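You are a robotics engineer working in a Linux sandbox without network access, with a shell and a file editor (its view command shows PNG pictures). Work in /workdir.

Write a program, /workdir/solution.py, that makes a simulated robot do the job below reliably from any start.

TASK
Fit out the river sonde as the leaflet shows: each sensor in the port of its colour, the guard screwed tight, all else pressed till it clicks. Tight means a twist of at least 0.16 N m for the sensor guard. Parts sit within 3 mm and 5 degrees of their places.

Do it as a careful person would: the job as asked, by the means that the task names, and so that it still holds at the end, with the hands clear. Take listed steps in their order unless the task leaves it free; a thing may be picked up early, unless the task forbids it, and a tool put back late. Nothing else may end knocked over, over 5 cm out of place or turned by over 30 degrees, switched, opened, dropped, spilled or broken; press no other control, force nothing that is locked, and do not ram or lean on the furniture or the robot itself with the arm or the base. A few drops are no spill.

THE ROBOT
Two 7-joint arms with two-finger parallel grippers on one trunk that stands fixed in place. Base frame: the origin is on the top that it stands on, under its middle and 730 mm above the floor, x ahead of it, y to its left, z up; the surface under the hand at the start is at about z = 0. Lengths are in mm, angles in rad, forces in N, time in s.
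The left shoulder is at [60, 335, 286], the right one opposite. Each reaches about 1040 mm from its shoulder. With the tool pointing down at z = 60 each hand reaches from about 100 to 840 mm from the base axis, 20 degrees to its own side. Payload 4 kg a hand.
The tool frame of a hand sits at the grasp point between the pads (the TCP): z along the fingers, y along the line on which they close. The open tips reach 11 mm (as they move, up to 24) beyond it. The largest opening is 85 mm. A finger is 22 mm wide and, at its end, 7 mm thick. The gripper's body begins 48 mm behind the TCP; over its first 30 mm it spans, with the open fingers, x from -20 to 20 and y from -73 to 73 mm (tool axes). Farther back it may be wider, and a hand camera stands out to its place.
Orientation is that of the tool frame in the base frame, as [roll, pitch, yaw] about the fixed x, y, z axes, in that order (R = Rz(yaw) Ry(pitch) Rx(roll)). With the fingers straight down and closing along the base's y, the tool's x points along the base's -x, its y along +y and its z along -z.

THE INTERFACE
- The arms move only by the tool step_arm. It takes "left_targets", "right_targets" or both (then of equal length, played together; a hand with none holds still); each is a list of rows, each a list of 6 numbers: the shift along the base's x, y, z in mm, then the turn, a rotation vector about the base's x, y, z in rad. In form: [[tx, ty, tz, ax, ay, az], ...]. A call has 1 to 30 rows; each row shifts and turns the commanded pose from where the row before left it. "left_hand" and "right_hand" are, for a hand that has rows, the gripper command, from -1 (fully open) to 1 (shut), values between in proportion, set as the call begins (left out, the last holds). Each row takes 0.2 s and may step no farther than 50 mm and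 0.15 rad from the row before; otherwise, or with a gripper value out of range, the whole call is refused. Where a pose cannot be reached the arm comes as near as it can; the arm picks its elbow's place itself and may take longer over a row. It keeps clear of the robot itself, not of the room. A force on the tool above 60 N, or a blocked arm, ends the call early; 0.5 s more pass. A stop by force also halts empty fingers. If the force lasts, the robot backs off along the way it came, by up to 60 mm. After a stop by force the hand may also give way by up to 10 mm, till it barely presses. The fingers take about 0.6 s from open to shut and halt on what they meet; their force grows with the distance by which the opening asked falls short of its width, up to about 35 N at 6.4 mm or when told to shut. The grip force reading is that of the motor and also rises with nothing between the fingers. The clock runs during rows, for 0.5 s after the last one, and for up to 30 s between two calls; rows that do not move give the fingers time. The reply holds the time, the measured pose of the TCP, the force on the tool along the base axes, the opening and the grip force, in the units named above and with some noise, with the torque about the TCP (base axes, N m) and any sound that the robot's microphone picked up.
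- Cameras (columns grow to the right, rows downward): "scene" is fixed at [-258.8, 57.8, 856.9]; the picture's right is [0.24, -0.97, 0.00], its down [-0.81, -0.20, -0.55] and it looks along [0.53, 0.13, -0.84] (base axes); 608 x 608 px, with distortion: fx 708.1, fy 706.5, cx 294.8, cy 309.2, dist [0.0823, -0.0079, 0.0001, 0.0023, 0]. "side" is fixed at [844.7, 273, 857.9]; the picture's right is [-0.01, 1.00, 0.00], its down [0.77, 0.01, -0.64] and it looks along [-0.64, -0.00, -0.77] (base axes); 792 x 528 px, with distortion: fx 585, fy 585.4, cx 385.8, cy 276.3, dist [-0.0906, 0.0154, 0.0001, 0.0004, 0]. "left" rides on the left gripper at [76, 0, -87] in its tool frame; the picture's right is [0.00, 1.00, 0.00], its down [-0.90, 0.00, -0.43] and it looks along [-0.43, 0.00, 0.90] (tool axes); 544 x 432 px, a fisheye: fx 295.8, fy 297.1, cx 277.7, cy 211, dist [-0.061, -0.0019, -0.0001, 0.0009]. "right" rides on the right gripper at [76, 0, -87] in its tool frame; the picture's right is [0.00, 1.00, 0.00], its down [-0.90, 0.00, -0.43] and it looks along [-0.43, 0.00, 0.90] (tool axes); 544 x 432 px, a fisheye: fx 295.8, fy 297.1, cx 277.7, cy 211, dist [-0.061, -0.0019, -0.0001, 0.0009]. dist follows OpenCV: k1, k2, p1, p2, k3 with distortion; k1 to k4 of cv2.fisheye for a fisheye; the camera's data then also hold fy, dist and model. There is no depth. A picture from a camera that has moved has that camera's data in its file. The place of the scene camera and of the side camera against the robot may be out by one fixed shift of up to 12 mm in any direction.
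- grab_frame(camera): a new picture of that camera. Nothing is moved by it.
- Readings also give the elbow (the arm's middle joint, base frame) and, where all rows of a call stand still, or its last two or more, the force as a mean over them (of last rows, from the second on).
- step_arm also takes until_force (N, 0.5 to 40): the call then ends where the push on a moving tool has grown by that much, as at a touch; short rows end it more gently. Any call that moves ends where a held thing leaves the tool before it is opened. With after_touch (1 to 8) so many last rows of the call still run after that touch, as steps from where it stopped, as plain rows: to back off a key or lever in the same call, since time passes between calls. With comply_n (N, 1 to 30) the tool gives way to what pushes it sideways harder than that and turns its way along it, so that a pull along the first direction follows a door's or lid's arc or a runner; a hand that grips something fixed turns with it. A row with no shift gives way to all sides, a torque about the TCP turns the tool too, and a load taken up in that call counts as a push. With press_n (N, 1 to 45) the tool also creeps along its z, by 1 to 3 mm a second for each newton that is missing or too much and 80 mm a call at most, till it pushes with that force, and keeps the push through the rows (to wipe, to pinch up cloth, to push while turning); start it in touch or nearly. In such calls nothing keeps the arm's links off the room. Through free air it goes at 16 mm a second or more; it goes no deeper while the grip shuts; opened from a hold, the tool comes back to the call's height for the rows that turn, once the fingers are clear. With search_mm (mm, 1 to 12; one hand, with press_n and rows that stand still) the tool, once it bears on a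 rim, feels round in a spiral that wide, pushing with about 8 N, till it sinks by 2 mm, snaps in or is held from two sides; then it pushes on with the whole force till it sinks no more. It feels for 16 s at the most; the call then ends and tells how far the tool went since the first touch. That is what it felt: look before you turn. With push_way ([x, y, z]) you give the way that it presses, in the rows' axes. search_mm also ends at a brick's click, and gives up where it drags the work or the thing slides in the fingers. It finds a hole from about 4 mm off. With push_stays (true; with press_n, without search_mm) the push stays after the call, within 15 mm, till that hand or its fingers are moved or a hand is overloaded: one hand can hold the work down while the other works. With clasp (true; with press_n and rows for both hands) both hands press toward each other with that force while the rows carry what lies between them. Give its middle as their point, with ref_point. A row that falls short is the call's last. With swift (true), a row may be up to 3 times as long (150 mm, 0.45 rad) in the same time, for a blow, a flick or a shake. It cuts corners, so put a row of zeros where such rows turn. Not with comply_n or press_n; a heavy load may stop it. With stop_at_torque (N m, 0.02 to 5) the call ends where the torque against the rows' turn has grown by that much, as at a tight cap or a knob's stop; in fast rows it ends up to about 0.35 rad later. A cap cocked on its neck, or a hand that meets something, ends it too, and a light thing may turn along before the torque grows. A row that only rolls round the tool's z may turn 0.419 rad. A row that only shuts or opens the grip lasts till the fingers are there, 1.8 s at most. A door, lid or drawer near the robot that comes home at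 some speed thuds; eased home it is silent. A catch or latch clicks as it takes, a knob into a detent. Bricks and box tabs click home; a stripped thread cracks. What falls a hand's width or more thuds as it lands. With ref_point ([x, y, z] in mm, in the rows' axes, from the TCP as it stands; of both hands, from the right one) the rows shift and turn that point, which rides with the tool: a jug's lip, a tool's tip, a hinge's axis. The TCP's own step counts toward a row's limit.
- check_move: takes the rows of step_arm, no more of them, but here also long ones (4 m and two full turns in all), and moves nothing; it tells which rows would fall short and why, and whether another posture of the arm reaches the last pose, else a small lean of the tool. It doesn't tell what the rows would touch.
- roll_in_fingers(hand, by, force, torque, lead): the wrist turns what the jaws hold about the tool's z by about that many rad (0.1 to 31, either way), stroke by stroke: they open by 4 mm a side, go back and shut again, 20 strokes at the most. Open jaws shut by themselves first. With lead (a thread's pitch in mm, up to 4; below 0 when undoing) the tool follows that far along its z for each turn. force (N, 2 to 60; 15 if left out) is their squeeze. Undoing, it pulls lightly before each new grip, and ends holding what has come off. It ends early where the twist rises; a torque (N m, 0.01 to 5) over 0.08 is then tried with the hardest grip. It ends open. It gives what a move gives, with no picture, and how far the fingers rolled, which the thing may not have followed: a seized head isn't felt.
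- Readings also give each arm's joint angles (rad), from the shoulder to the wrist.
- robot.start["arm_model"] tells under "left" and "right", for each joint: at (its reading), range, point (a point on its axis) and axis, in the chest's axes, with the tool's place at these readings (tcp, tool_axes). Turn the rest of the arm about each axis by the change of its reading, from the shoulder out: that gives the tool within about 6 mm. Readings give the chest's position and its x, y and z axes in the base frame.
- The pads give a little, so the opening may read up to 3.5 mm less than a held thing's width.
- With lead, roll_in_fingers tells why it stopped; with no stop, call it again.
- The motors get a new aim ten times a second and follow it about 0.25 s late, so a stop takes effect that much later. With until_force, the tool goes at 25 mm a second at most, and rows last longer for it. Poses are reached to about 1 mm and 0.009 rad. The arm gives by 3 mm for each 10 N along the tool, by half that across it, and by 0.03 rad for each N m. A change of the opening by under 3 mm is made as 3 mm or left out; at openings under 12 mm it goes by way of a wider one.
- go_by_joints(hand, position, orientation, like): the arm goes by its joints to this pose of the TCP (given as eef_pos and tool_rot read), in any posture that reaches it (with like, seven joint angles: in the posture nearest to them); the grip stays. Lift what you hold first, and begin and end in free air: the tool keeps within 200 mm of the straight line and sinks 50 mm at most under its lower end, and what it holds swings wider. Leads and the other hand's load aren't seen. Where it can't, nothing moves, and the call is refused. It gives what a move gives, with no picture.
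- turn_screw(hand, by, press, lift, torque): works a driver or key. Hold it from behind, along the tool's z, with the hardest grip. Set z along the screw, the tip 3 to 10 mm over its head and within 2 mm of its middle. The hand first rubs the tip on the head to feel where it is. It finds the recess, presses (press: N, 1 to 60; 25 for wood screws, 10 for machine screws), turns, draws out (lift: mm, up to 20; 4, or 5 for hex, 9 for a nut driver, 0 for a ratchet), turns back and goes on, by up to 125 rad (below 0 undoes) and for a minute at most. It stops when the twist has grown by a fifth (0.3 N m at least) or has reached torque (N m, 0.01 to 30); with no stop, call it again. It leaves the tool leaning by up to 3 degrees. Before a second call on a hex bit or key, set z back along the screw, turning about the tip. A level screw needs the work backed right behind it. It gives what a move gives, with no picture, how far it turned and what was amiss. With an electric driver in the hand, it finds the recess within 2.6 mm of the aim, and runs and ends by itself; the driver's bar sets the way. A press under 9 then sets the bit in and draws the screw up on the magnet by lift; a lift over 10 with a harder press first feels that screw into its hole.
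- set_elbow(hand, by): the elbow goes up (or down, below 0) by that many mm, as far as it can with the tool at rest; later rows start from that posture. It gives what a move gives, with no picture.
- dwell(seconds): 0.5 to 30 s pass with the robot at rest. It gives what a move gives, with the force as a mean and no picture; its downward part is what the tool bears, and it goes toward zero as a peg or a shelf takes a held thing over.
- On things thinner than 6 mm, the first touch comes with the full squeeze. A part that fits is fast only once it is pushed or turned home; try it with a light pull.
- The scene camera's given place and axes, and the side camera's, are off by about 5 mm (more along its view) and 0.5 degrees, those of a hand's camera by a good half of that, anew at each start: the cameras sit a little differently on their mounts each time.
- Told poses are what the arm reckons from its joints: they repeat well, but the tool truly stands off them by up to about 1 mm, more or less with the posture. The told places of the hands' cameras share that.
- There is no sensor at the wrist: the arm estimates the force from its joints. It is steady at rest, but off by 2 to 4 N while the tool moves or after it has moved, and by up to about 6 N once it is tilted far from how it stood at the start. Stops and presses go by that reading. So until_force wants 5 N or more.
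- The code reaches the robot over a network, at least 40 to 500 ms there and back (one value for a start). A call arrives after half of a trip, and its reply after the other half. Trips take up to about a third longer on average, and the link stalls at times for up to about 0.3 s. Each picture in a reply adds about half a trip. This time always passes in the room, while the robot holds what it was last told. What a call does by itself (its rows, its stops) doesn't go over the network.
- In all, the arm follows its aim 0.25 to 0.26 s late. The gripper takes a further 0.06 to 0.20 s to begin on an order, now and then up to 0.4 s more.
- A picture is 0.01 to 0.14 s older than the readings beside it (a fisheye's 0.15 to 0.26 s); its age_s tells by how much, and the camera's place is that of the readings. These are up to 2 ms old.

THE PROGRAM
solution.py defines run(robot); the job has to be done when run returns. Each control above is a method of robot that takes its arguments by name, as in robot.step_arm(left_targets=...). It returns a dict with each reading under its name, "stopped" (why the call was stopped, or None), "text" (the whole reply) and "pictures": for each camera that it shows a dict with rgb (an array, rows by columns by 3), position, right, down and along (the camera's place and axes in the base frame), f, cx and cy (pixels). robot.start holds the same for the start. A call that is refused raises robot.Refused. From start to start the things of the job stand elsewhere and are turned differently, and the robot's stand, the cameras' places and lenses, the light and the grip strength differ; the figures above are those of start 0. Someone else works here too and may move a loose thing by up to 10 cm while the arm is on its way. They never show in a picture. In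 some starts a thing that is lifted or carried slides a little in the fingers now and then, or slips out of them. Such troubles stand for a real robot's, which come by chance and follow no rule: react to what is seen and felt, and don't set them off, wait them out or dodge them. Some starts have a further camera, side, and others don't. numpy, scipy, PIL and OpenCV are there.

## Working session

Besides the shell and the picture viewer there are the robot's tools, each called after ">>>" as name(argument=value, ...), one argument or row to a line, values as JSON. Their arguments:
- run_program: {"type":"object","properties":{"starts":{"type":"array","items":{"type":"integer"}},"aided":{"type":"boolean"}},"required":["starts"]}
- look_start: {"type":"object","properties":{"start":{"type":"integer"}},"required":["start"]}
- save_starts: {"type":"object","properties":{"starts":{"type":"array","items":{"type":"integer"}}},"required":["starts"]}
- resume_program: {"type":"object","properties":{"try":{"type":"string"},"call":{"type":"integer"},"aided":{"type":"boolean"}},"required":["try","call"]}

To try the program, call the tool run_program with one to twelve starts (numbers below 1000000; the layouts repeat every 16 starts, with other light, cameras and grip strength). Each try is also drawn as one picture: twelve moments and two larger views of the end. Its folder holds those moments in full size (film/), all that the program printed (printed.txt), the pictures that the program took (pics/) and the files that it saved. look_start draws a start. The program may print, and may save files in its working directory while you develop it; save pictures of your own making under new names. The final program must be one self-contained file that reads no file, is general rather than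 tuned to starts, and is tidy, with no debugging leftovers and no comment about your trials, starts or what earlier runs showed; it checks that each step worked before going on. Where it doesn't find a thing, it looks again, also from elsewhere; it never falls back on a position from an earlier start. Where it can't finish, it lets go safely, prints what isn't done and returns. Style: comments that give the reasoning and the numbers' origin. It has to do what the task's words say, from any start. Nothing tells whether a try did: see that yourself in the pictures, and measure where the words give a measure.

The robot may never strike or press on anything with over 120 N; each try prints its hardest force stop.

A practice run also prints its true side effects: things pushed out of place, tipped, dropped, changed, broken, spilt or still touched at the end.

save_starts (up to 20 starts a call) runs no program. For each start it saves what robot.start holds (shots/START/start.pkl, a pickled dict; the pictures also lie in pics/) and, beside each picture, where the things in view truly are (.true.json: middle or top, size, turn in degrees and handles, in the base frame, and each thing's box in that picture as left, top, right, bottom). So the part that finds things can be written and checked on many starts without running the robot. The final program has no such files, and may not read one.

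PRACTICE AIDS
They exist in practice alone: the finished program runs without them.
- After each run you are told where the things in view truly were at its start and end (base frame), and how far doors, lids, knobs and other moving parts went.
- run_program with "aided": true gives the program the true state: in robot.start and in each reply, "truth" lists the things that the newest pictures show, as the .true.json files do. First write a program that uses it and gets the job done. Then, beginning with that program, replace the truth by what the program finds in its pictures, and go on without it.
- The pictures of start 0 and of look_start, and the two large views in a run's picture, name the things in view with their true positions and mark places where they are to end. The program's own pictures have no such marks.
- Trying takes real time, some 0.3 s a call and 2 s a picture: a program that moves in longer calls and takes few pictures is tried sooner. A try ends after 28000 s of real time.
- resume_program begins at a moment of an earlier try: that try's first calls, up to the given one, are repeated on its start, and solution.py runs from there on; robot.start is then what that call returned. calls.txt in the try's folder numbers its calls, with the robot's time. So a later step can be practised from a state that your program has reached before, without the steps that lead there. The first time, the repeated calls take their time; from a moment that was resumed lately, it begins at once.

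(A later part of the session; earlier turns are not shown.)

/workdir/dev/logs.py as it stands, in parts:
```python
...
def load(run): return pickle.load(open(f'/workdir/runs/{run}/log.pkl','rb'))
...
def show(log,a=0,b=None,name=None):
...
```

```bash
cd /workdir && cat src/20_view.py src/40_arm.py
```

```text
# --------------------------------------------------------------------------
# Pictures. Only the hand cameras are used: they can be taken to wherever a
# thing is, and their errors are those of the arm that has to reach it.
# --------------------------------------------------------------------------
CAMERA = np.array([76.0, 0.0, -87.0])     # in tool axes
# Half of the open gripper's outline, with a margin, in focal lengths from the picture's middle.
GRIPPER_OUTLINE = np.array([[0, 0.52], [0.21, 0.52], [0.34, 0.46], [0.28, 0.3], [0.28, 0.1], [0.43, 0.1],
                            [0.57, 0.27], [0.74, 0.29], [1.0, 0.55], [1.0, 0.8], [0, 0.8]])
# Where the four colours lie on the colour wheel once the bench is balanced to grey.
HUES = {"red": 0 * DEG, "yellow": 45 * DEG, "green": 136 * DEG, "blue": -134 * DEG}
WHEEL = np.array([[2, -1, -1] / np.sqrt(6), [0, 1, -1] / np.sqrt(2)])


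# Features: each takes pixels in units of the bench's colour.
def light(rgb):
    return rgb.mean(-1)


def dark(rgb):
    """1 for black plastic, 0 for the bench even in shadow (over 0.7 of its usual light)."""
    return np.clip((0.72 - light(rgb)) / 0.3, 0, 1)


def cream(rgb):
    """Paper and the wiper's head are lighter and yellower than anything grey."""
    return np.log(light(rgb) + 0.05) + 3 * (rgb[..., 0] - rgb[..., 2]) / (light(rgb) + 0.15)


def grain(rgb):
    """Steel is lighter than the bench from one side and darker from another, so only the
    direction of its edges is used: the cosine and sine of twice the angle across them."""
    dy, dx = np.gradient(cv2.GaussianBlur(np.log(light(rgb) + 0.05), (0, 0), 0.8))
    return np.stack([dx * dx - dy * dy, 2 * dx * dy], -1) / (dx * dx + dy * dy + 0.012 ** 2)[..., None]


def tinted(colour):
    """Linear in the pixel, so that a blurred edge stays where it is."""
    way = level(HUES[colour])[:2] @ WHEEL
    return lambda rgb: rgb @ way


def coloured(colour):
    """1 for this colour, 0 for grey and for hues over 34 degrees away."""
    def feature(rgb):
        along, aside = (rgb @ (level(HUES[colour] + k * np.pi / 2)[:2] @ WHEEL) for k in (0, 1))
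        return np.clip((along - 1.5 * np.abs(aside)) / (light(rgb) + 0.15) / 0.35, 0, 1)
    return feature


# What makes an edge: a feature, its least fall per pixel, and whether a rise will do as well.
Edge = namedtuple("Edge", "feature least either_way", defaults=[False])


class View:
    """A hand camera's picture, and the way between places and pixels."""

    def __init__(self, picture, arm):
        # The picture's own place wanders by a millimetre against the tool's, so
        # the camera is taken to ride rigidly on the tool as that is read.
        self.arm, self.tool = arm, arm.pose
        self.told_place, self.told_axes = in_room(self.tool, arm.camera)
        self.f = np.array([picture["f"], picture["fy"]])
        self.middle = np.array([picture["cx"], picture["cy"]])
        self.dist = picture["dist"]
        rgb = np.asarray(picture["rgb"], np.float32)
        self.clear = np.zeros(rgb.shape[:2], np.uint8)
        cv2.circle(self.clear, tuple(self.middle.astype(int).tolist()), int(0.96 * self.f[0]), 1, -1)
        for side in (1, -1):
            cv2.fillPoly(self.clear, [(GRIPPER_OUTLINE * [side, 1] * self.f + self.middle).astype(np.int32)], 0)
        self.rgb = rgb / np.maximum(np.median(rgb[self.clear > 0], axis=0), 1)

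    @property
    def place(self):
        return self.told_place + self.told_axes @ self.arm.mount[:3]

    def pixels(self, points):
        q = (np.asarray(points, float) - self.place) @ (self.told_axes @ spin(self.arm.mount[3:]))
        r = np.hypot(q[..., 0], q[..., 1]) + 1e-9
        angle = np.minimum(np.arctan2(r, q[..., 2]), 1.6)
        radius = angle * np.polyval(list(self.dist[::-1]) + [1], angle ** 2)
        return q[..., :2] * (radius / r)[..., None] * self.f + self.middle

    def at(self, pixels, picture=None):
        """The colours, or a feature's values, at rows and columns of pixels, and whether each is in the clear."""
        u, v = np.moveaxis(pixels.astype(np.float32), -1, 0)
        picture = self.rgb if picture is None else picture
        return (cv2.remap(picture, u, v, cv2.INTER_LINEAR, borderMode=cv2.BORDER_REPLICATE),
                cv2.remap(self.clear, u, v, cv2.INTER_NEAREST) > 0)

    def hide(self, points):
        """Strikes the convex body with these points on its outline off the picture."""
        pixels = self.pixels(points).reshape(-1, 2)
        pixels = pixels[np.linalg.norm((pixels - self.middle) / self.f, axis=1) < 1.25]
        if len(pixels) > 2:
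            cv2.fillConvexPoly(self.clear, cv2.convexHull(pixels.astype(np.int32)), 0)

    def hide_ball(self, centre, radius):
        self.hide(circle(centre, unit(centre - self.place), radius, 12)[0])

    def edges(self, edge, points, outward, reach):
        """Searches up to `reach` pixels across an outline for the steepest fall of a
        feature: the pixels found, the ways searched and where there was an edge."""
        start = self.pixels(points)
        way = unit(self.pixels(points + 0.2 * outward) - start)
        steps = np.arange(-reach - 2, reach + 2.01, 0.25)
        line, beside = start[:, None] + steps[:, None] * way[:, None], way[:, None, ::-1] * [1, -1]
        profile = edge.feature(np.mean([self.at(line + k * beside)[0] for k in (-1, 0, 1)], axis=0))
        fall = -4 * gaussian_filter1d(profile, 3, axis=1, order=1, mode="nearest")
        fall = np.abs(fall) if edge.either_way else fall
        rows, k = np.arange(len(start)), 8 + fall[:, 8:-8].argmax(1)
        before, peak, after = fall[rows, k - 1], fall[rows, k], fall[rows, k + 1]
        shift = steps[k] + 0.25 * np.clip(0.5 * (before - after) / np.minimum(before - 2 * peak + after, -1e-9), -1, 1)
        inside = ((start > 3) & (start < np.array(self.clear.shape[::-1]) - 4)).all(1)
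        return start + shift[:, None] * way, way, inside & (peak > edge.least) & (peak >= np.maximum(before, after))


# Outlines: points, and at each a way that leads out of the region.
def circle(centre, axis, radius, n=36):
    a, b = across(axis)
    angles = np.linspace(0, 2 * np.pi, n, endpoint=False)[:, None]
    radial = np.cos(angles) * a + np.sin(angles) * b
    return centre + radius * radial, radial


def facing(eye, base, axis, radius, share):
    """Ways out from a cylinder's axis to the side that the eye sees; a share of 1 or -1 gives its edges."""
    to_eye = eye - base - ((eye - base) @ axis) * axis
    angles = np.arccos(min(radius / np.linalg.norm(to_eye), 0.99)) * np.asarray(share, float)[:, None]
    return np.cos(angles) * unit(to_eye) + np.sin(angles) * np.cross(axis, unit(to_eye))


def flanks(eye, base, axis, radius, low, high, n=14):
    radial = np.repeat(facing(eye, base, axis, radius, [-1, 1]), n, axis=0)
    return base + np.tile(np.linspace(low, high, n), 2)[:, None] * axis + radius * radial, radial


def arc(eye, base, axis, radius, height, outward, n=11, far=False):
    """The near (or far) half of a cylinder's rim; the region ends there along outward * axis."""
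    radial = facing(eye, base, axis, radius, np.linspace(-0.7, 0.7, n)) * (-1 if far else 1)
    return base + height * axis + radius * radial, np.tile(outward * axis, (n, 1))


def line(a, b, outward, n=8):
    return np.linspace(a, b, n), np.tile(outward, (n, 1))


def fit(outlines, spread, reaches):
    """Moves a model's outlines onto the edges in the pictures. outlines(x) lists
    (view, edge, points, ways out); x is expected to be zero, give or take
    `spread`. Returns x and the share of the outlines that lies on an edge."""
    spread = np.asarray(spread, float)
    x = np.zeros(len(spread))
    for reach in reaches:
        found = [view.edges(*outline, reach) for view, *outline in outlines(x)]
        pixels, ways, sharp = (np.concatenate(column) for column in zip(*found))

        def gaps(x):
            model = np.vstack([view.pixels(points) for view, _, points, _ in outlines(x)])
            return ((model - pixels) * ways).sum(1)

        def costs(x):
            # Neighbouring points share their errors, so each counts as good to a
            # pixel only, and one that has found some other edge counts for little.
            gap = gaps(x)[sharp]
            return np.r_[gap / (1 + (gap / (0.3 * reach)) ** 2) ** 0.35, x / spread]

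        x = least_squares(costs, x, x_scale=spread, max_nfev=12).x
    return x, np.mean(sharp & (np.abs(gaps(x)) < 1))


class Area:
    """A grid over the bench, on which the views vote for a thing's place."""

    def __init__(self, views, middle=(320, 60), reach=(420, 560), margin=0, cell=2.0):
        """A thing's middle is sought within `reach`; the grid goes on by `margin` for the rest of it."""
        self.views, self.cell = views, cell
        x, y = np.meshgrid(*(np.arange(-r - margin, r + margin, cell) for r in np.broadcast_to(reach, 2)))
        self.points = np.stack([x + middle[0], y + middle[1], 0 * x], -1)
        self.free = (np.abs(np.stack([x, y], -1)) <= reach).all(-1)
        self.seen = {}

    def layer(self, feature, z):
        """A feature at this height, averaged over the views. Only what truly is at that
        height coincides in all of them; a lone witness among several counts for less."""
        if z not in self.seen:
            self.seen[z] = [view.at(view.pixels(self.points + z * UP)) for view in self.views]
        total = sum((feature(rgb).T * clear.T).T for rgb, clear in self.seen[z])
        count = sum(clear.astype(np.float32) for _, clear in self.seen[z])
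        return (total.T / np.maximum(count, min(len(self.views), 1.5)).T).T.astype(np.float32)

    def match(self, stencils, angles=(0.0,), blur=2.0):
        """The score, place and angle at which the stencils gather the most.
        Each is a layer, followed by pairs of points and their weight in all."""
        best = (-np.inf, None, None)
        for angle in angles:
            score = 0
            for layer, *parts in stencils:
                points = np.vstack([points for points, _ in parts])
                weights = np.concatenate([np.ones(len(points)) * weight / len(points) for points, weight in parts])
                cells = np.round(points @ spin(UP * angle).T / self.cell).astype(int)
                half = np.abs(cells).max(0)
                kernel = np.zeros((2 * half[1] + 1, 2 * half[0] + 1), np.float32)
                np.add.at(kernel, (cells[:, 1] + half[1], cells[:, 0] + half[0]), weights)
                score = score + cv2.filter2D(layer, -1, kernel, borderType=cv2.BORDER_CONSTANT)
            score = np.where(self.free, cv2.GaussianBlur(score, (0, 0), blur / self.cell), -1)
            k = np.unravel_index(score.argmax(), score.shape)
            best = max(best, (float(score[k]), self.points[k], angle), key=lambda b: b[0])
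        return best


def patch(xs, ys):
    return np.array([(x, y, 0.0) for x in xs for y in ys])


def ring(radius, n=12):
    return circle(np.zeros(3), UP, radius, n)[0]


# --------------------------------------------------------------------------
# Arms. The robot keeps clear of itself but not of the room, and it picks the
# elbow's place by taking the smallest joint step for each row. So each route
# is played through on a model first.
# --------------------------------------------------------------------------
class Chain:
    """One arm's kinematics, for whole batches of poses at a time."""

    def __init__(self, start, side):
        model = start["arm_model"][side]
        origin, axes = np.array(start["chest position"]), np.array(start["chest axes"])
        self.reading = np.array(model["at"])
        self.low, self.high = np.array(model["range"]).T
        self.points = np.array(model["point"]) @ axes + origin
        self.axes = unit(np.array(model["axis"]) @ axes)
        self.tcp = np.array(model["tcp"]) @ axes + origin
        self.tool = Rotation.from_matrix((np.array(model["tool_axes"]) @ axes).T).as_matrix()
        # With all joints at zero the arm stands straight up, its axes along z and y in turn.
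        tcp, self.upright, joints, along = self.forward(np.zeros(7))
        self.signs = np.sign(along.sum(1))
        self.shoulder = at_height(joints[0], joints[1, 2])
        self.links = np.diff([joints[1, 2], joints[3, 2], joints[5, 2], tcp[2]])

    def forward(self, q):
        """The TCP, the tool's axes, and a point and the axis of each joint."""
        q = np.asarray(q, float)
        turns = spin(self.axes * (q - self.reading)[..., None])
        R, t = np.broadcast_to(np.eye(3), q.shape[:-1] + (3, 3)), np.zeros(q.shape[:-1] + (3,))
        joints, along = [], []
        for i in range(7):
            joints.append(R @ self.points[i] + t)
            along.append(R @ self.axes[i])
            R = R @ turns[..., i, :, :]
            t = joints[-1] - R @ self.points[i]
        return R @ self.tcp + t, R @ self.tool, np.stack(joints, -2), np.stack(along, -2)

    def toward(self, q, p, R):
        """The smallest joint step toward a pose nearby, and how far off (mm) q was."""
        tcp, tool, joints, along = self.forward(q)
        J = np.concatenate([np.cross(along, tcp[..., None, :] - joints) / 1000, along], -1)
        gap = np.concatenate([(p - tcp) / 1000, turn_between(tool, R)], -1)
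        step = J @ np.linalg.solve(np.swapaxes(J, -1, -2) @ J + 1e-5 * np.eye(6), gap[..., None])
        return q + np.clip(step[..., 0], -0.5, 0.5), 1000 * np.linalg.norm(gap, axis=-1)

    def posture(self, p, R, swivel=0.0):
        """Joint angles for a pose, with the elbow `swivel` off its highest place
        (NaN if out of reach): a shoulder-elbow-wrist triangle, then polished."""
        upper, fore, hand = self.links
        wrist = p - hand * R[..., 2] - self.shoulder
        span, n = np.linalg.norm(wrist, axis=-1, keepdims=True), unit(wrist)
        cos = np.clip((upper ** 2 + span ** 2 - fore ** 2) / (2 * upper * span), -0.999, 0.999)
        aside, swivel = unit(np.cross(UP, n)), np.asarray(swivel)[..., None]
        u = n * cos + np.sqrt(1 - cos ** 2) * (np.cross(n, aside) * np.cos(swivel) + aside * np.sin(swivel))
        v = unit(wrist - upper * u)
        hinge = unit(np.cross(u, v))

        def zyz(m):
            return np.stack([np.arctan2(m[..., 1, 2], m[..., 0, 2]), np.arccos(np.clip(m[..., 2, 2], -1, 1)),
                             np.arctan2(m[..., 2, 1], -m[..., 2, 0])], -1)

        def untwisted(angles, k):
            flipped = wrap(angles * [1, -1, 1] + [np.pi, 0, np.pi])
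            return np.where(np.abs(angles[..., k:k + 1]) > 0.75 * np.pi, flipped, angles)

        first = untwisted(zyz(np.stack([np.cross(hinge, u), hinge, u], -1)), 2)
        last = untwisted(zyz(np.stack([np.cross(hinge, v), hinge, v], -2) @ R @ self.upright.T), 0)
        bend = np.arccos(np.clip((u * v).sum(-1, keepdims=True), -1, 1))
        q = np.concatenate([first, bend, last], -1) * self.signs
        for _ in range(4):
            q, off = self.toward(q, p, R)
< truncated lines 291-375 >
...self.side, self.room, self.readings = robot, side, room, readings
        self.chain = Chain(robot.start, side)
        self.other = None
        self.hand = OPEN_HAND            # balls round the hand and what it holds
        told = robot.start["pictures"][side]
        axes = Rotation.from_matrix(np.array([told[k] for k in ("right", "down", "along")]).T).as_matrix()
        self.camera = in_hand(self.pose, (told["position"], axes))
        self.mount = np.zeros(6)         # the camera's error on its mount: shift and turn, in its own axes
        self.sonde = None                # the sonde as this arm reckons its place
        self.parked = False
        self.clicked = False             # whether a click was heard since this was last cleared
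        self.aim = self.pose             # the commanded pose, from which rows count

    @property
    def pose(self):
        return (np.array(self.readings[self.side + "_eef_pos"]),
                Rotation.from_euler("xyz", self.readings[self.side + "_tool_rot"]).as_matrix())

    @property
    def q(self):
        return np.array(self.readings[self.side + "_joint angles"])

    @property
    def opening(self):
        return self.readings[self.side + "_opening"]

    def call(self, name, **arguments):
        try:
            reply = getattr(self.robot, name)(**arguments)
        except self.robot.Refused as refusal:
            raise Trouble("the robot refused %s: %s" % (name, refusal))
        self.readings.update(reply)
        self.clicked |= any(word in str(reply.get("heard")) for word in ("snap", "click"))
        return reply

    def step(self, rows, opening=None, **options):
        """Plays rows, 30 to a call, and keeps track of the commanded pose."""
        if opening is not None:
            options[self.side + "_hand"] = float(np.clip(1 - 2 * opening / 85, -1, 1))
        for k in range(0, len(rows), 30):
            part = [[float(x) for x in row] for row in rows[k:k + 30]]
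            reply = self.call("step_arm", **{self.side + "_targets": part}, **options)
            p, R = self.aim
            for row in part:
                p, R = p + row[:3], spin(row[3:]) @ R
            # Poses are reached to about 1 mm and 0.009 rad; more means that a
            # stop, a press or a limit has moved the commanded pose.
            short = np.linalg.norm(self.pose[0] - p) > 2.5 or angle_between(R, self.pose[1]) > 0.025
            self.aim = self.pose if short or reply["stopped"] or "press_n" in options else (p, R)
            if "left the tool" in (reply["stopped"] or ""):
                raise Trouble("the part slipped out of the %s hand" % self.side)
            if reply["stopped"] or "out of reach" in reply["text"]:
                break
        return reply

    def move(self, p, R=None, mm=40.0, **options):
        """A straight move in rows of `mm`."""
        rows = rows_along(*dense([self.aim, (p, self.aim[1] if R is None else R)], mm, 0.12))
        return self.step(rows or STILL, **options)

    def glide(self, poses):
        """Slow straight moves through the poses."""
        if self.step(rows_along(*dense([self.aim] + poses, 10, 0.08)) + STILL)["stopped"]:
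            raise Trouble("the %s arm met something" % self.side)

    def creep(self, p, force=8.0, mm=5.0):
        """A slow straight move that ends at a touch; says whether there was one.
        A stop comes 0.25 s late and the arm gives 0.3 mm/N, so 1.5 mm rows overshoot by 6 N."""
        return bool(self.move(p, mm=mm, until_force=force)["stopped"])

    def reach(self, p):
        """Creeps through what should be free air, and says whether it was. The force
        reading jumps at times, so a stop counts only if it comes twice at one place."""
        stops = []
        while self.creep(p):
            stops.append(self.pose[0])
            if len(stops) > 3 or len(stops) > 1 and np.linalg.norm(stops[-1] - stops[-2]) < 2.5:
                return False
            self.move(self.aim[0] - 5 * unit(p - self.aim[0]))
        return True

    def settle(self, p, R=None):
        """Takes out what the arm is short of a pose close by, as its readings tell.
        About 0.3 mm of that is new with every move, so later gaps count for less."""
        R = self.aim[1] if R is None else R
        for share in (1.0, 0.6, 0.4):
            gap = np.r_[p - self.pose[0], turn_between(self.pose[1], R)]
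            if np.linalg.norm(gap[:2]) < 0.45 and abs(gap[2]) < 0.8 and np.linalg.norm(gap[3:]) < 0.005:
                return
            n = int(max(np.linalg.norm(gap[:3]) / 10, np.linalg.norm(gap[3:]) / 0.1)) + 1
            self.step([share * gap / n] * n + STILL)
        if np.linalg.norm(p - self.pose[0]) > 3 or angle_between(R, self.pose[1]) > 0.03:
            raise Trouble("the %s arm falls short of its aim" % self.side)

    def grip(self, opening):
        """Opens or shuts the fingers and gives them their 0.6 s."""
        self.step(STILL * 3, opening=opening)
        return self.opening

    def look(self):
        """A picture is up to 0.26 s old and the arm lags as much, so it rests first."""
        self.step(STILL)
        return View(self.robot.grab_frame(camera=self.side)["pictures"][self.side], self)

    def balls(self, q, hand):
        """Centres and radii of balls that cover the arm in these postures."""
        tcp, tool, joints, _ = self.chain.forward(q)
        shoulder, elbow, wrist = (joints[..., k, None, :] for k in (1, 3, 5))
        share = np.linspace(0, 1, 6)[1:, None]
        centres = [shoulder + share[1:] * (elbow - shoulder), elbow + share * (wrist - elbow),
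                   wrist + share[:2] * 1.1 * (tcp[..., None, :] - wrist),
                   tcp[..., None, :] + hand[:, :3] @ np.swapaxes(tool, -1, -2)]
        return np.concatenate(centres, -2), np.r_[[50.0] * 4, [46.0] * 7, hand[:, 3]]

    def clearance(self, q, hand, ignore=(), other_q=None):
        """The least gap between the arm and the room, the shoulders' columns and the other arm."""
        centres, radii = self.balls(q, hand)
        gap = self.room.distance(centres, ignore)
        for arm in (self, self.other):
            column = to_segment(centres, at_height(arm.chain.shoulder, 0), arm.chain.shoulder) - 50
            gap = np.minimum(gap, column)
        theirs, sizes = self.other.balls(self.other.q if other_q is None else other_q, OPEN_HAND)
        gap = np.minimum(gap, (cdist(centres.reshape(-1, 3), theirs) - sizes - 25).min(-1).reshape(gap.shape))
        return (gap - radii).min(-1)

    def rest(self):
        """The posture to wait in: upright over its own foot, so that the other arm can
        pass beneath the hand, which is turned inward if a wall is near."""
        inward = -np.sign(self.chain.shoulder[1]) * self.chain.signs[0]
        for turn in (0.0, 0.3, 0.6):
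            posture = np.array([inward * turn, -0.25, 0, 0.6, 0, 1.85, np.clip(self.q[6], -2.4, 2.4)])
            centres, radii = self.balls(posture, OPEN_HAND)
            if (self.room.distance(centres) - radii).min() > 28:
                break
        return posture

    def rate(self, options, hand=HAND, ignore=(), other_q=None):
        """For each option, a list of poses to go through: how awkward it is for this arm (inf:
        impossible), and the best posture for its first pose. The other arm is taken to be at rest."""
        p = np.array([[pose[0] for pose in option] for option in options])
        R = np.array([[pose[1] for pose in option] for option in options])
        costs, firsts, waiting = [], [], self.other.rest() if other_q is None else other_q
        for swivel in (0.0, 0.45, -0.45):
            q = self.chain.posture(p, R, swivel)
            reached = ~np.isnan(q).any(-1)
            q = np.nan_to_num(q)
            slack, gap = self.chain.slack(q), self.clearance(q, hand, ignore, waiting)
            cost = (4 * np.clip(0.35 - slack, 0, None) + np.clip(50 - gap, 0, None) / 30
                    + 2 * np.clip(0.6 - q[..., 3], 0, None)             # a stretched elbow
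                    + np.clip(0.35 - np.abs(q[..., 5]), 0, None))       # a straight wrist
            possible = reached & (slack > 0.05) & (gap > 6) & (q[..., 3] > 0.3)
            smooth = (np.abs(np.diff(q, axis=1)).max(-1) < 1.2).all(-1)
            costs.append(np.where(possible.all(-1) & smooth, cost.max(-1) + abs(swivel), np.inf))
            firsts.append(q[:, 0])
        best = np.argmin(costs, axis=0)
        return np.min(costs, axis=0), np.array(firsts)[best, np.arange(len(options))]

    def route(self, goal, stations, then):
        """Dense poses to the goal, or None. They follow an even turn of all joints through the
        given postures, which keeps these off their ends, and are raised as far as the room demands."""
        legs = zip([self.q] + stations, stations)
        even = np.vstack([np.linspace(a, b, int(np.abs(b - a).max() / 0.15) + 2) for a, b in legs])
        p, R, _, _ = self.chain.forward(even)
        share = np.linspace(0, 1, len(p))[:, None]
        p = p + (1 - share) * (self.aim[0] - p[0]) + share * (goal[0] - p[-1])
        R[0], R[-1] = self.aim[1], goal[1]
        ends, best = self.clearance(even[[0, -1]], self.hand), (-np.inf, None)
        for floor in (0, 190, 225, 260, 300, 340, 385, 430):
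            raised = [(at_height(a, max(a[2], floor)), b) for a, b in zip(p, R)]
            path = dense([self.aim] + raised + [goal])
            postures = self.chain.follow(self.q, *path)
            if postures is None or self.chain.slack(postures).min() < min(0.03, self.chain.slack(self.q) - 0.005):
                continue
            # 25 mm of room is wanted, but less has to do near an end that has less.
            wanted, gap = np.full(len(postures), 25.0), self.clearance(postures, self.hand)
            for end, pose in zip(ends, (self.aim, goal)):
                wanted = np.minimum(wanted, end - 3 + 0.1 * np.linalg.norm((path[0] - pose[0])[:, :2], axis=1))
            onward = self.chain.follow(postures[-1], *dense([goal] + then))
            if onward is None or self.chain.slack(onward).min() < 0.03 or (gap < np.minimum(wanted, 6)).any():
                continue
            if (gap >= wanted).all():
                return path
            best = max(best, ((gap - wanted).min(), path), key=lambda b: b[0])
        return best[1]

    def robot_agrees(self, path, then):
        """Asks the robot, which knows its own body best, about a route."""
        keep = np.unique(np.linspace(0, len(path[0]) - 1, 30 - len(then)).round().astype(int))
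        p = np.array(list(path[0][keep]) + [pose[0] for pose in then])
        R = np.array(list(path[1][keep]) + [pose[1] for pose in then])
        try:
            return len(p) < 2 or "every row is in reach" in self.robot.check_move(
                **{self.side + "_targets": rows_along(p, R)})["text"]
        except self.robot.Refused:      # too long to be asked about in one go
            return True

    def by_joints(self, posture):
        """Goes by the joints if that way is free; it also puts the elbow back up."""
        even = np.linspace(self.q, posture, 40)
        gap = self.clearance(even, self.hand)
        if gap.min() < min(25, gap[0] - 3, gap[-1] - 3):
            return False
        p, R, _, _ = self.chain.forward(posture)
        try:
            reply = self.call("go_by_joints", hand=self.side, position=p.tolist(), like=posture.tolist(),
                              orientation=Rotation.from_matrix(R).as_euler("xyz").tolist())
        except Trouble:
            return False
        self.aim = self.pose
        return not reply["stopped"]

    def detours(self, posture):
        """The best of many random postures by way of which to get round what blocks the even turn."""
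        shifts = np.random.default_rng(0).normal(size=(400, 7)) * [0.5, 0.45, 0.1, 0.5, 0.4, 0.4, 0.1]
        vias = (self.q + posture) / 2 + shifts
        legs = np.concatenate([np.linspace(end + 0 * vias, vias, 9)[2:] for end in (self.q, posture)])
        cost = (np.clip(35 - self.clearance(legs, self.hand).min(0), 0, None) / 8 + np.linalg.norm(shifts, axis=1)
                + 10 * (self.chain.slack(vias) < 0.2) + 10 * (vias[:, 3] < 0.5))
        return vias[np.argsort(cost)[:4]]

    def travel(self, poses, posture, opening=None, detour=False):
        """Goes to the first pose so that straight moves through the others can follow."""
        goal, then = poses[0], list(poses[1:])
        if detour:
            path = next(filter(None, (self.route(goal, [via, posture], then) for via in self.detours(posture))), None)
        else:
            path = self.route(goal, [posture], then)
            if path is None:
                here = self.chain.posture(*self.pose)
                drifted = np.abs(here - self.q).max() > 0.25 and self.chain.slack(here) > 0.03
                if drifted and self.by_joints(here):
                    path = self.route(goal, [posture], then)
            if path is None and self.by_joints(posture):
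                path = self.route(goal, [posture], then)
        if path is None or not self.robot_agrees(path, then):
            return False
        self.parked = False
        # A part is carried at 75 mm/s, so that it isn't flung if it slips.
        path = thinned(*path) if self.hand is OPEN_HAND else dense(list(zip(*thinned(*path))), 15, 0.08)
        reply = self.step(rows_along(*path) + STILL, opening=opening)
        if reply["stopped"]:
            raise Trouble("the %s arm met something on its way" % self.side)
        return np.linalg.norm(self.pose[0] - goal[0]) < 4

    def go_to_best(self, options, extra=0.0, opening=None, **rating):
        """Travels to the handiest option that works and returns its index."""
        cost, postures = self.rate(options, **rating)
        cost = cost + extra + 0.1 * np.abs(postures - self.q).max(-1)
        for detour, count in ((False, 6), (True, 4)):
            for k in np.argsort(cost)[:count]:
                if np.isfinite(cost[k]) and self.travel(options[k], postures[k], opening, detour):
                    return k
        raise NoWay("the %s arm finds no way there" % self.side)

    def park(self):
        posture = self.rest()
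        if not self.parked and not any(self.travel([self.chain.forward(posture)[:2]], posture, detour=detour)
                                       for detour in (False, True)):
            raise Trouble("the %s arm can't get out of the way" % self.side)
        self.parked = True


def thinned(p, R):
    """Drops poses from a dense route as long as a row stays under 45 mm and 0.14 rad."""
    keep = [0]
    for k in range(1, len(p) - 1):
        step = p[k + 1] - p[keep[-1]]
        corner = to_segment(p[k], p[keep[-1]], p[k + 1]) > 2
        if corner or np.linalg.norm(step) > 45 or angle_between(R[keep[-1]], R[k + 1]) > 0.14:
            keep.append(k)
    keep.append(len(p) - 1)
    return p[keep], R[keep]
```

```bash
cd /workdir && cat dev/t37.py; cat dev/logs.py; cat dev/t35.py; cat dev/t36.py; ls runs | tail -15; cat runs/032_start70/notes.txt | tail -70
```

```text
from off import *
import re
def case(run,extra=()):
    N=[l.split(None,3) for l in open(f'/workdir/runs/{run}/notes.txt')]
    H=[int(l[0]) for l in N if l[1:3]==['hold','guard']];c=[int(l[0]) for l in N if l[1:3]==['close','guard']][0]
    s=[l for l in N if l[1:3]==['sight','guard'] and int(l[0])<c][-1]
    L,V,J=prepared(run,lambda i:i in H+[c,int(s[0])])
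    W=[v for v in V if v.i in [int(s[0]),c]];side=W[0].arm.side
    g=[i for i in range(c,H[0]) if L[i][1].get(side+'_hand')==1.0][0]
    r=L[g-1][2];tool=(np.array(r[side+'_eef_pos']),Rot.from_euler('xyz',r[side+'_tool_rot']).as_matrix())
    base=np.array(re.search(r'\[(.*?)\]',s[3]).group(1).split(),float)
    ax=S.unit(np.cross(tool[1][:,1],S.UP));ax*=np.sign(ax@(tool[0]-base))
    p=S.Job.refit('guard',W[1],(base,S.pointing(ax)),2,(4,3,2))[1]
    return [v for v in V if v.i in H],S.squared(S.in_hand(tool,p))
def overlay(v,hold):
    b,R=S.in_room(v.tool,hold);im=v.raw.copy();im=np.clip((im/255.)**.55*255,0,255).astype(np.uint8)
    for z in (0,30,98,122):
        for p in v.pixels(S.circle(b+z*R[:,2],R[:,2],29,90)[0]): cv2.circle(im,tuple(p.round().astype(int).tolist()),1,(255,0,255),-1)
    return im
if __name__=='__main__':
    ims=[]
    V,h=case('032_start70');ims+=[overlay(v,h) for v in V[:2]+V[-1:]];print(h)
    for r in sys.argv[1:]:
        V,h=case(r);ims.append(overlay(V[0],h))
    sheet(ims,3,'/workdir/dev/o.png')
import pickle,glob,numpy as np,cv2
def load(run): return pickle.load(open(f'/workdir/runs/{run}/log.pkl','rb'))
def pics(log):
    "(index, camera, picture, reply with the last readings)"
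    out=[];rd={}
    for i,(n,k,r) in enumerate(log):
        rd.update({a:b for a,b in r.items() if a!='pictures'})
        if n=='grab_frame': out.append((i,k['camera'],r['pictures'][k['camera']],dict(rd)))
    return out
def sheet(ims,cols,path,scale=1):
    h=max(i.shape[0] for i in ims);w=max(i.shape[1] for i in ims)
    ims=[np.pad(i,((0,h-i.shape[0]),(0,w-i.shape[1]),(0,0))) for i in ims]
    while len(ims)%cols: ims.append(ims[0]*0)
    im=np.vstack([np.hstack(ims[k:k+cols]) for k in range(0,len(ims),cols)])
    if scale!=1: im=cv2.resize(im,None,fx=scale,fy=scale,interpolation=cv2.INTER_AREA if scale<1 else cv2.INTER_CUBIC)
    cv2.imwrite(path,im[...,::-1])
def survey(n): return load(glob.glob(f'/workdir/runs/01[12]_start{n}')[0].split('/')[-1])
def show(log,a=0,b=None,name=None):
    for i,(n,k,r) in list(enumerate(log))[a:b]:
        if n in('check_move','start'): continue
        s=k.get('hand') or k.get('camera') or ('left' if 'left_targets' in k else 'right')
        if n=='grab_frame': print(i,'look',s); continue
        o={a:(round(v,2) if isinstance(v,float) else v) for a,v in k.items() if 'targets' not in a and a not in('hand','like','position','orientation')}
        t=k.get(s+'_targets'); d=(len(t),np.sum(t,0).round(1)[:3].tolist()) if t else n
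        tr=[(x['centre'],x['yaw'],x['tilt']) for x in r.get('truth',[]) if name and name in x['name'] and 'holder' not in x['name']]
        print(i,s[0],d,o or '','->',r.get('refused') or (r.get('t'),r[s+'_eef_pos'],'F',r[s+'_wrist_force'],'w',r[s+'_opening']),r.get('heard') or '',(r.get('stopped') or '')[:70],tr or '')
"collects the wiper's views: hover, close, held"
from off import *
import os,pickle
from multiprocessing import Pool
def one(run):
    f=f'/workdir/runs/{run}/log.pkl'
    if not os.path.exists(f) or os.path.getsize(f)>2.5e8 or not os.path.exists(f'/workdir/runs/{run}/notes.txt'): return
    N=[l.split(None,3) for l in open(f'/workdir/runs/{run}/notes.txt')]
    K=[k for k,l in enumerate(N) if l[1:3]==['hold','wiper']]
    if not K: return
    k=K[0];c=max(j for j in range(k) if N[j][1:3]==['close','wiper']);s=max(j for j in range(c) if N[j][1:3]==['sight','wiper'])
    idx=[int(N[j][0]) for j in (s,c,k)]
    L,V,J=prepared(run,lambda i:i in idx)
    W=[v for v in V if v.i in idx]
    side=W[0].arm.side
    g=[i for i in range(idx[1],idx[2]) if L[i][1].get(side+'_hand')==1.0][0]
    r=L[g-1][2];tool=(np.array(r[side+'_eef_pos']),Rot.from_euler('xyz',r[side+'_tool_rot']).as_matrix())
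    import re
    base=np.array(re.search(r'\[(.*?)\]',N[s][3]).group(1).split(),float)
    for v in W: v.rd=None
    pickle.dump((run,W,tool,base),open(f'/tmp/c35/{run}.pkl','wb'))
if __name__=='__main__':
    with Pool(2) as p: p.map(one,[r for r in sorted(os.listdir('/workdir/runs')) if r[:3] in('022','023','024','025','031')],1)
from off import *
import pickle
from multiprocessing import Pool
def spin_of(tool,pose): return (S.wrap(S.bearing(pose[1][:,0])-S.heading_and_lean(tool[1])[0]+np.pi))/S.DEG
def one(f):
    run,W,tool,base=pickle.load(open(f,'rb'))
    a=S.Area([W[0]],base[:2],18,32,cell=1)
    s1,p=S.Job.refit('wiper',W[0],S.search_wiper(a,base[2])[1],6,(6,3,2));h=spin_of(tool,p)
    s2,p=S.Job.refit('wiper',W[1],p,2,(4,3,2));c=spin_of(tool,p)
    v=W[2];out=[]
    for d in (0,-11,11,-22,22):
        hold=S.squared(S.in_hand(tool,(p[0],p[1]@S.spin(S.UP*d*S.DEG))));N=[]
        J=S.Job.__new__(S.Job);J.arm=types.SimpleNamespace(look=lambda:v,opening=14);J.grip=S.Grip(0,hold,14,36);S.print=lambda *a:N.append(a);J.hold=hold
        J.measure_hold('wiper',False)
        out.append(f"{spin_of(v.tool,S.in_room(v.tool,J.hold)):6.1f} ({N[0][2]:.2f})")
    t=v.truth.get('wiper');tr=None if not t else (t['yaw']+90-S.heading_and_lean(v.tool[1])[0]/S.DEG+360)%360-180
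    return f"{run:14s} {' '.join(out)} truth {tr if tr is None else round(tr,1)}"
if __name__=='__main__':
    with Pool(2) as p:
        for r in p.imap(one,sorted(glob.glob('/tmp/c35/*'))): print(r,flush=True)
031_start3
031_start4
031_start6
032_start64
032_start65
032_start66
032_start67
032_start68
032_start69
032_start70
032_start71
032_start72
032_start73
032_start74
032_start75
65 hold yellow 0.8 [ 0.3  0.4 -0.1] [-0.  -0.3 -0. ]
73 touch yellow 1.2 [0. 0.] False
74 push yellow -0.0 True
82 sight red 1 0.9 [526.2 199.2   7. ]
85 close red left 0.64 True 0.0 12.0
97 hold red 0.77 [ 0.4 -0.4  0.9] [-0.  -0.2 -0. ]
105 touch red 2.4 [0. 0.] False
106 push red 1.2 True
112 sight blue 1 0.92 [488.9 183.8   7. ]
115 close blue left 0.84 True 0.0 12.0
124 hold blue 0.65 [-0.  -0.3  0.5] [ 0.   0.1 -0. ]
129 touch blue 2.0 [0. 0.] False
130 push blue 0.7 True
136 sight green 1 0.9 [562.7 214.9   7. ]
139 close green left 0.97 True 0.17 12.0
152 hold green 0.74 [0.4 0.  0.1] [ 0.  -0.2  0. ]
160 touch green 2.9 [0. 0.] False
161 push green 1.7 True
167 sight wiper 1 0.97 [415.1 152.5   7. ]
170 close wiper left 0.82 True 0.0 14.0
180 hold wiper 0.66 [-0.2 -0.  -0.6] [-0.   0.  -0.4]
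185 touch wiper 0.9 [0. 0.] False
186 push wiper -0.6 True
192 sight guard 1 0.98 [210.1 -50.2  29. ]
195 close guard left 1.0 True 0.24 58.0
206 hold guard 0.55 [ 3.1 -1.2 -0.3] [-0.  -0.2 -0. ]
212 touch guard 68.9 [0. 0.] False
215 hold guard 0.53 [ 6.  -1.4 -2.2] [-0.  -3.1 -0. ]
221 touch guard 67.2 [0. 0.] False
224 hold guard 0.55 [ 8.6 -1.5  0.5] [-0.  -5.1 -0. ]
230 touch guard 69.4 [1.6 0. ] False
233 hold guard 0.52 [10.4 -1.5  3.5] [-0.  -6.3 -0. ]
239 touch guard 71.5 [-1.6  0. ] False
242 hold guard 0.52 [14.  -1.5 -2.3] [-0. -8. -0.]
247 touch guard 65.2 [0.  1.6] False
250 hold guard 0.54 [15.4 -1.4 -0. ] [-0.  -9.3 -0. ]
256 touch guard 67.4 [ 0.  -1.6] False
259 hold guard 0.51 [17.2 -1.2  1.8] [ -0.  -11.5  -0. ]
264 touch guard 69.3 [3.2 0. ] False
267 hold guard 0.51 [17.2 -1.2  1.7] [ -0.  -11.6  -0. ]
273 touch guard 67.7 [-3.2  0. ] False
276 hold guard 0.51 [21.7 -0.9  3. ] [ -0.  -14.9  -0. ]
280 touch guard 68.2 [1.6 1.6] False
283 hold guard 0.51 [21.7 -0.8  3. ] [ -0. -15.  -0.]
289 touch guard 67.8 [-1.6 -1.6] False
292 hold guard 0.5 [23.6 -0.6  3.6] [ -0.  -16.3  -0. ]
298 touch guard 64.9 [ 1.6 -1.6] False
301 hold guard 0.51 [21.7 -0.4  2.8] [ -0.  -16.2  -0. ]
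307 touch guard 64.9 [-1.6  1.6] False
310 hold guard 0.52 [20.7 -0.6  5.2] [ -0.  -15.2  -0. ]
316 touch guard 73.9 [4.8 0. ] False
319 hold guard 0.48 [17.1 -0.6  1.5] [ -0.  -13.1  -0. ]
325 touch guard 63.9 [-4.8  0. ] False
326 Trouble: the guard does not go in
329 Trouble: the part slipped out of the left hand
344 stock holder 0.72 [489. 183.   0.]
344 stock sinker 0.95 [129. 157.  -0.]
344 far guard 0.83 [284. 112.  98.]
357 near guard 0.68 [283.  112.8 135.2] [0. 0. 1.]
364 roll None
365 roll the twist at the wrist rose to the torque asked for
367 tight stopped in row 7 (left hand): the torque grew by the amount asked; the commanded pose is now the measured one [0.2, -0.11, -0.25]
371 guard 0.6 [283.  113.1  68.3]
379 sight sinker 1 0.89 [130.2 156.3   0. ]
382 close sinker right 0.97 True 0.0 58.0
391 hold sinker 0.82 [-0.   0.2  0.3] [-0.  -0.3 -0. ]
399 touch sinker 1.6 [0. 0.] False
400 push sinker 1.3 False
409 press sinker -0.2 True
411 The sonde is fitted out.
```

```bash
cd /workdir/dev && cat off.py; python3 -c "
from logs import *
L=load('032_start70'); show(L,186,216,'guard')
"
```

```text
import sys,numpy as np,time,types
sys.path[:0]=['/workdir','/workdir/dev']
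import solution as S
from logs import *
from scipy.spatial.transform import Rotation as Rot
np.set_printoptions(precision=2,suppress=True,linewidth=170)
class A:
    def __init__(s,side): s.side=side; s.mount=np.zeros(6)
def views(log,arms=None,keep=lambda i:True):
    arms=arms or {k:A(k) for k in('left','right')}; out=[]
    st=log[0][2]
    for c,a in arms.items():
        if hasattr(a,'camera'): continue
        t=st['pictures'][c];a.camera=S.in_hand((np.array(st[c+'_eef_pos']),Rot.from_euler('xyz',st[c+'_tool_rot']).as_matrix()),(t['position'],Rot.from_matrix(np.array([t[k] for k in ("right","down","along")]).T).as_matrix()))
    for i,c,p,rd in pics(log):
        if c not in arms or not keep(i): continue
        a=arms[c]; a.pose=(np.array(rd[c+'_eef_pos']),Rot.from_euler('xyz',rd[c+'_tool_rot']).as_matrix())
        v=S.View(p,a); v.i=i; v.rd=rd; v.raw=p['rgb']; v.truth=truth(log[i][2]); out.append(v)
    return out
NAMES={'optical sensor':'yellow','turbidity sensor':'red','pH sensor':'blue','conductivity sensor':'green','sensor wiper':'wiper','sensor guard':'guard','steel sinker':'sinker','sonde leaflet':'leaflet','sensor holder':'holder'}
def truth(r): return {NAMES.get(t['name'],t['name']):t for t in r.get('truth',[])}
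def draw(v,outl,z=4,pad=25,gain=150):
    px=[v.pixels(o[2]) for o in outl if o[0] is v];al=np.vstack(px)
    lo=np.maximum(al.min(0).astype(int)-pad,0);hi=al.max(0).astype(int)+pad
    im=np.clip(v.rgb[lo[1]:hi[1],lo[0]:hi[0]]*gain,0,255).astype(np.uint8)
    if z is None: z=min(440/im.shape[0],300/im.shape[1])
    im=cv2.resize(im,None,fx=z,fy=z,interpolation=cv2.INTER_CUBIC)
    for p in al: cv2.circle(im,tuple((((p-lo+.5)*z-.5)*4).round().astype(int).tolist()),4,(255,0,255),-1,cv2.LINE_AA,2)
    return im
def calibrated(run,c=None):
    "all views of a run with both cameras calibrated"
    V=views(load(run))
    m=S.search_sonde(S.Area(V[:10],(280,30),(130,200),20,cell=3))[1]
    for side in('left','right'):
        W=[v for v in V[:10] if v.arm.side==side];a=W[0].arm
        s=S.search_sonde(S.Area(W[1:],m[0][:2],15,25,cell=1))[1]
        S.calibrate(a,W[1:],s)
    return V
def episodes(V):
    "(name, views before the grip, view at the grip, views while held)"
    out=[]
    for k,v in enumerate(V):
        w=v.rd[v.arm.side+'_opening'];w0=V[k-1].rd[V[k-1].arm.side+'_opening']
        if k>11 and V[k-1].arm is v.arm and w<w0-10 and w<60 and v.tool[0][2]<V[k-1].tool[0][2]-20 and v.tool[0][2]<125 and (w<16 or w>50):
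            held=[]
            for u in V[k+1:]:
                if u.arm is not v.arm or abs(u.rd[u.arm.side+'_opening']-w)>3.5: break
                held.append(u)
            T={**V[k-2].truth,**V[k-1].truth,**v.truth}
            name=min((n for n in T if n in S.PARTS),key=lambda n:np.linalg.norm(np.array(T[n]['centre'][:2])-v.tool[0][:2]))
            out.append((name,V[k-2:k],v,held))
    return out
def prepared(run,keep=lambda i:True):
    "log, calibrated views, a job with the room"
    L=load(run);first=[i for i,(n,k,r) in enumerate(L) if n=='grab_frame'][:10];V=views(L,keep=lambda i:i in first or keep(i))
    m=S.search_sonde(S.Area(V[:2]))[1];J=S.Job.__new__(S.Job);J.room=S.Room();J.room.leaflet=S.search_leaflet(S.Area(V[:2],cell=4),m[1])[1]
    for side in('left','right'):
        W=[v for v in V[2:10] if v.arm.side==side];S.calibrate(W[0].arm,W,S.search_sonde(S.Area(W,m[0][:2],20,25,cell=1))[1])
    J.sonde=W[0].arm.sonde
    return L,V,J
186 l (9, [0.0, 0.0, -8.9]) {'until_force': 20} -> (346.2, [282.7, 113.1, 181.8], 'F', [-2.3, 2.6, 1.8], 'w', 13.6) snap stopped in row 9 (left hand): the force on the tool changed by as much 
187 l (3, [0.0, 0.0, 0.0]) {'left_hand': 0.29} -> (347.6, [282.8, 113.1, 181.7], 'F', [0.6, 0.5, 1.9], 'w', 30.4)   
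188 l (2, [-0.1, 0.1, 70.0])  -> (348.6, [282.0, 113.5, 252.5], 'F', [0.5, -0.7, 1.3], 'w', 30.4)   
190 l (27, [-23.4, -133.9, -138.8]) {'left_hand': -1.0} -> (355.7, [259.4, -21.4, 113.2], 'F', [1.1, -0.6, -0.7], 'w', 84.8)   
191 l (1, [0.0, 0.0, 0.0])  -> (356.6, [259.6, -21.3, 113.4], 'F', [1.3, -0.5, -0.4], 'w', 84.8)   
192 look left
193 l (1, [3.0, 2.6, -25.0]) {'left_hand': -1.0} -> (362.0, [263.2, -18.3, 89.0], 'F', [0.1, 1.2, -0.2], 'w', 84.8)   
194 l (1, [0.0, 0.0, 0.0])  -> (363.6, [262.1, -18.1, 87.6], 'F', [0.6, 0.2, 0.9], 'w', 84.8)   
195 look left
196 l (11, [0.0, 0.0, -54.6]) {'until_force': 8.0} -> (366.8, [262.6, -18.5, 32.7], 'F', [0.7, 0.1, -0.9], 'w', 84.8)   
197 l (2, [-0.5, 0.4, 0.3])  -> (367.8, [262.1, -18.2, 33.6], 'F', [0.1, 0.1, -1.1], 'w', 84.8)   
198 l (3, [0.0, 0.0, 0.0]) {'left_hand': 1.0} -> (369.4, [262.4, -18.3, 33.8], 'F', [-0.2, 0.3, -0.5], 'w', 58.0)   
199 l (10, [0.0, 0.0, 150.0])  -> (372.1, [262.4, -17.9, 184.4], 'F', [-0.7, -0.6, 0.3], 'w', 58.0)   
201 l (30, [-26.9, 109.0, 116.3])  -> (379.1, [235.3, 90.6, 299.4], 'F', [-1.1, 0.1, -0.1], 'w', 58.0)   
202 l (30, [-42.9, 38.1, 0.0])  -> (385.7, [192.5, 129.1, 299.8], 'F', [-1.6, 0.2, -0.3], 'w', 58.0)   
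203 l (30, [93.3, -12.5, 0.0])  -> (392.4, [285.7, 115.8, 299.9], 'F', [-2.2, 0.8, 3.0], 'w', 58.0)   
204 l (4, [0.0, 0.0, -33.9])  -> (393.8, [285.7, 115.4, 265.5], 'F', [-1.3, 1.2, 1.7], 'w', 57.2)   
205 l (1, [0.0, 0.0, 0.0])  -> (394.7, [285.8, 115.5, 265.7], 'F', [-1.3, 1.1, 1.9], 'w', 57.2)   
206 look left
207 l (2, [2.0, 3.4, 0.7])  -> (396.9, [287.8, 118.9, 266.5], 'F', [-1.0, -1.4, 2.2], 'w', 57.2)   
208 l (2, [0.0, -0.0, -0.0])  -> (398.0, [288.1, 118.2, 266.6], 'F', [-1.5, -1.9, 1.5], 'w', 57.2)   
209 l (2, [-0.1, 0.3, -0.1])  -> (399.1, [288.0, 118.3, 266.6], 'F', [-1.5, -1.7, 1.5], 'w', 57.2)   
210 l (24, [0.0, 0.0, -115.2]) {'until_force': 8.0} -> (402.8, [287.3, 119.0, 204.3], 'F', [-1.0, 0.9, 4.2], 'w', 57.2)  stopped in row 15 (left hand): the force on the tool changed by as muc 
211 l (1, [-0.0, -0.1, 5.0])  -> (403.6, [287.5, 118.8, 209.5], 'F', [-1.9, 1.0, 2.6], 'w', 57.2)   
212 l (12, [0.0, 1.6, -57.7]) {'until_force': 8.0} -> (404.9, [287.3, 119.5, 204.4], 'F', [-2.1, 1.8, 4.4], 'w', 57.2)  stopped in row 3 (left hand): the force on the tool changed by as much 
213 l (5, [0.0, 0.0, 62.1])  -> (406.6, [287.6, 119.4, 266.4], 'F', [-1.5, 1.4, 3.1], 'w', 57.2)   
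214 l (1, [0.0, 0.0, 0.0])  -> (407.4, [287.6, 119.4, 266.0], 'F', [-1.5, 1.6, 3.1], 'w', 57.2)   
215 look left
```

```bash
cd /workdir && ls; ls tries 2>/dev/null | tail -15; sed -n 70,160p src/40_arm.py
```

```text
__pycache__
dev
pics
runs
shots
solution.py
src
start0
        q = np.concatenate([first, bend, last], -1) * self.signs
        for _ in range(4):
            q, off = self.toward(q, p, R)
        return np.where(off[..., None] < 1, q, np.nan)

    def follow(self, q, p, R):
        """The postures that the robot will take along a dense row of poses."""
        postures = []
        for k in range(len(p)):
            for _ in range(2):
                q, off = self.toward(q, p[k], R[k])
            if off > 10:
                return None
            postures.append(q)
        return np.array(postures)

    def slack(self, q):
        """How far the joint nearest its end still is from it."""
        return np.minimum(q - self.low, self.high - q).min(-1)


# Balls (x, y, z, radius; tool axes) round the camera and the wrist's housing, and with them round the
# hand behind its fingers: with room to spare, and tightly, when the fingers are nearly shut.
CAMERA_BALLS = [[83, 0, -97, 23], [55, 25, -160, 26], [55, -25, -160, 26]]
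HAND = np.array(CAMERA_BALLS + [[0, 0, -80, 40], [0, 0, -125, 52], [0, 48, -52, 26], [0, -48, -52, 26]])
OPEN_HAND = np.vstack([HAND, [[0, 52, -2, 15], [0, -52, -2, 15]]])
SHUT_HAND = np.array(CAMERA_BALLS + [[0, y, -40, 19] for y in (-24, 0, 24)]
                     + [[0, y, -68, 20] for y in (-45, -22, 0, 22, 45)]
                     + [[0, 12, -106, 34], [0, -12, -106, 34], [0, 0, -140, 44]])
STILL = [[0.0] * 6]


def dense(poses, mm=25.0, rad=0.1):
    """Poses at small steps along straight moves through the given ones."""
    ps, Rs = [poses[0][0]], [poses[0][1]]
    for (p0, R0), (p1, R1) in zip(poses, poses[1:]):
        turn = turn_between(R0, R1)
        n = int(max(np.linalg.norm(p1 - p0) / mm, np.linalg.norm(turn) / rad) + 0.999)
        for k in range(1, n + 1):
            ps.append(p0 + (p1 - p0) * k / n)
            Rs.append(spin(turn * k / n) @ R0)
    return np.array(ps), np.array(Rs)


def rows_along(p, R):
    return np.hstack([np.diff(p, axis=0), turn_between(R[:-1], R[1:])]).tolist()


# An upright body: a rectangle on the bench, grown by a radius, and its height.
Body = namedtuple("Body", "middle angle half radius top")


class Room:
    """What the arms have to keep clear of."""

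    def __init__(self):
        self.things = {}      # bodies by name
        self.leaflet = None   # middle of its lower edge, and the level way into it
        self.bench = None     # the sonde's place, and the level way to the back wall

    def distance(self, points, ignore=()):
        d = [to_segment(points, a, b) - r for a, b, r in TRUNK] + [points[..., 2]] * ("bench" not in ignore)
        for name, body in self.things.items():
            if name not in ignore:
                beyond = np.abs((points - body.middle) @ spin(UP * body.angle)[:, :2]) - body.half
                aside = np.linalg.norm(np.maximum(beyond, 0), axis=-1) + np.minimum(beyond.max(-1), 0) - body.radius
                over = points[..., 2] - body.top
                d.append(np.where((aside > 0) & (over > 0), np.hypot(aside, over), np.maximum(aside, over)))
        if self.leaflet is not None:
            foot, inward = self.leaflet
            deep, aside = (points - foot) @ inward, (points - foot) @ np.cross(UP, inward)
            d.append(np.max([(LEAFLET_LEAN * points[..., 2] - deep) / np.hypot(1, LEAFLET_LEAN),
                             points[..., 2] - LEAFLET_H, deep - LEAFLET_DEPTH,
                             np.abs(aside) - LEAFLET_W / 2 - 15], axis=0))
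        if self.bench is not None:
            # The sonde is screwed square to the bench, near its middle: the walls
            # stand over 350 mm behind it and over 590 mm to either side.
            middle, inward = self.bench
            d.append(350 - (points - middle) @ inward)
            d.append(590 - np.abs((points - middle) @ np.cross(UP, inward)))
        return np.min(d, axis=0)


class Arm:
    """One arm: its readings, its moves and the routes that are safe for it."""

    def __init__(self, robot, side, room, readings):
        self.robot, self.side, self.room, self.readings = robot, side, room, readings
        self.chain = Chain(robot.start, side)
        self.other = None
        self.hand = OPEN_HAND            # balls round the hand and what it holds
```

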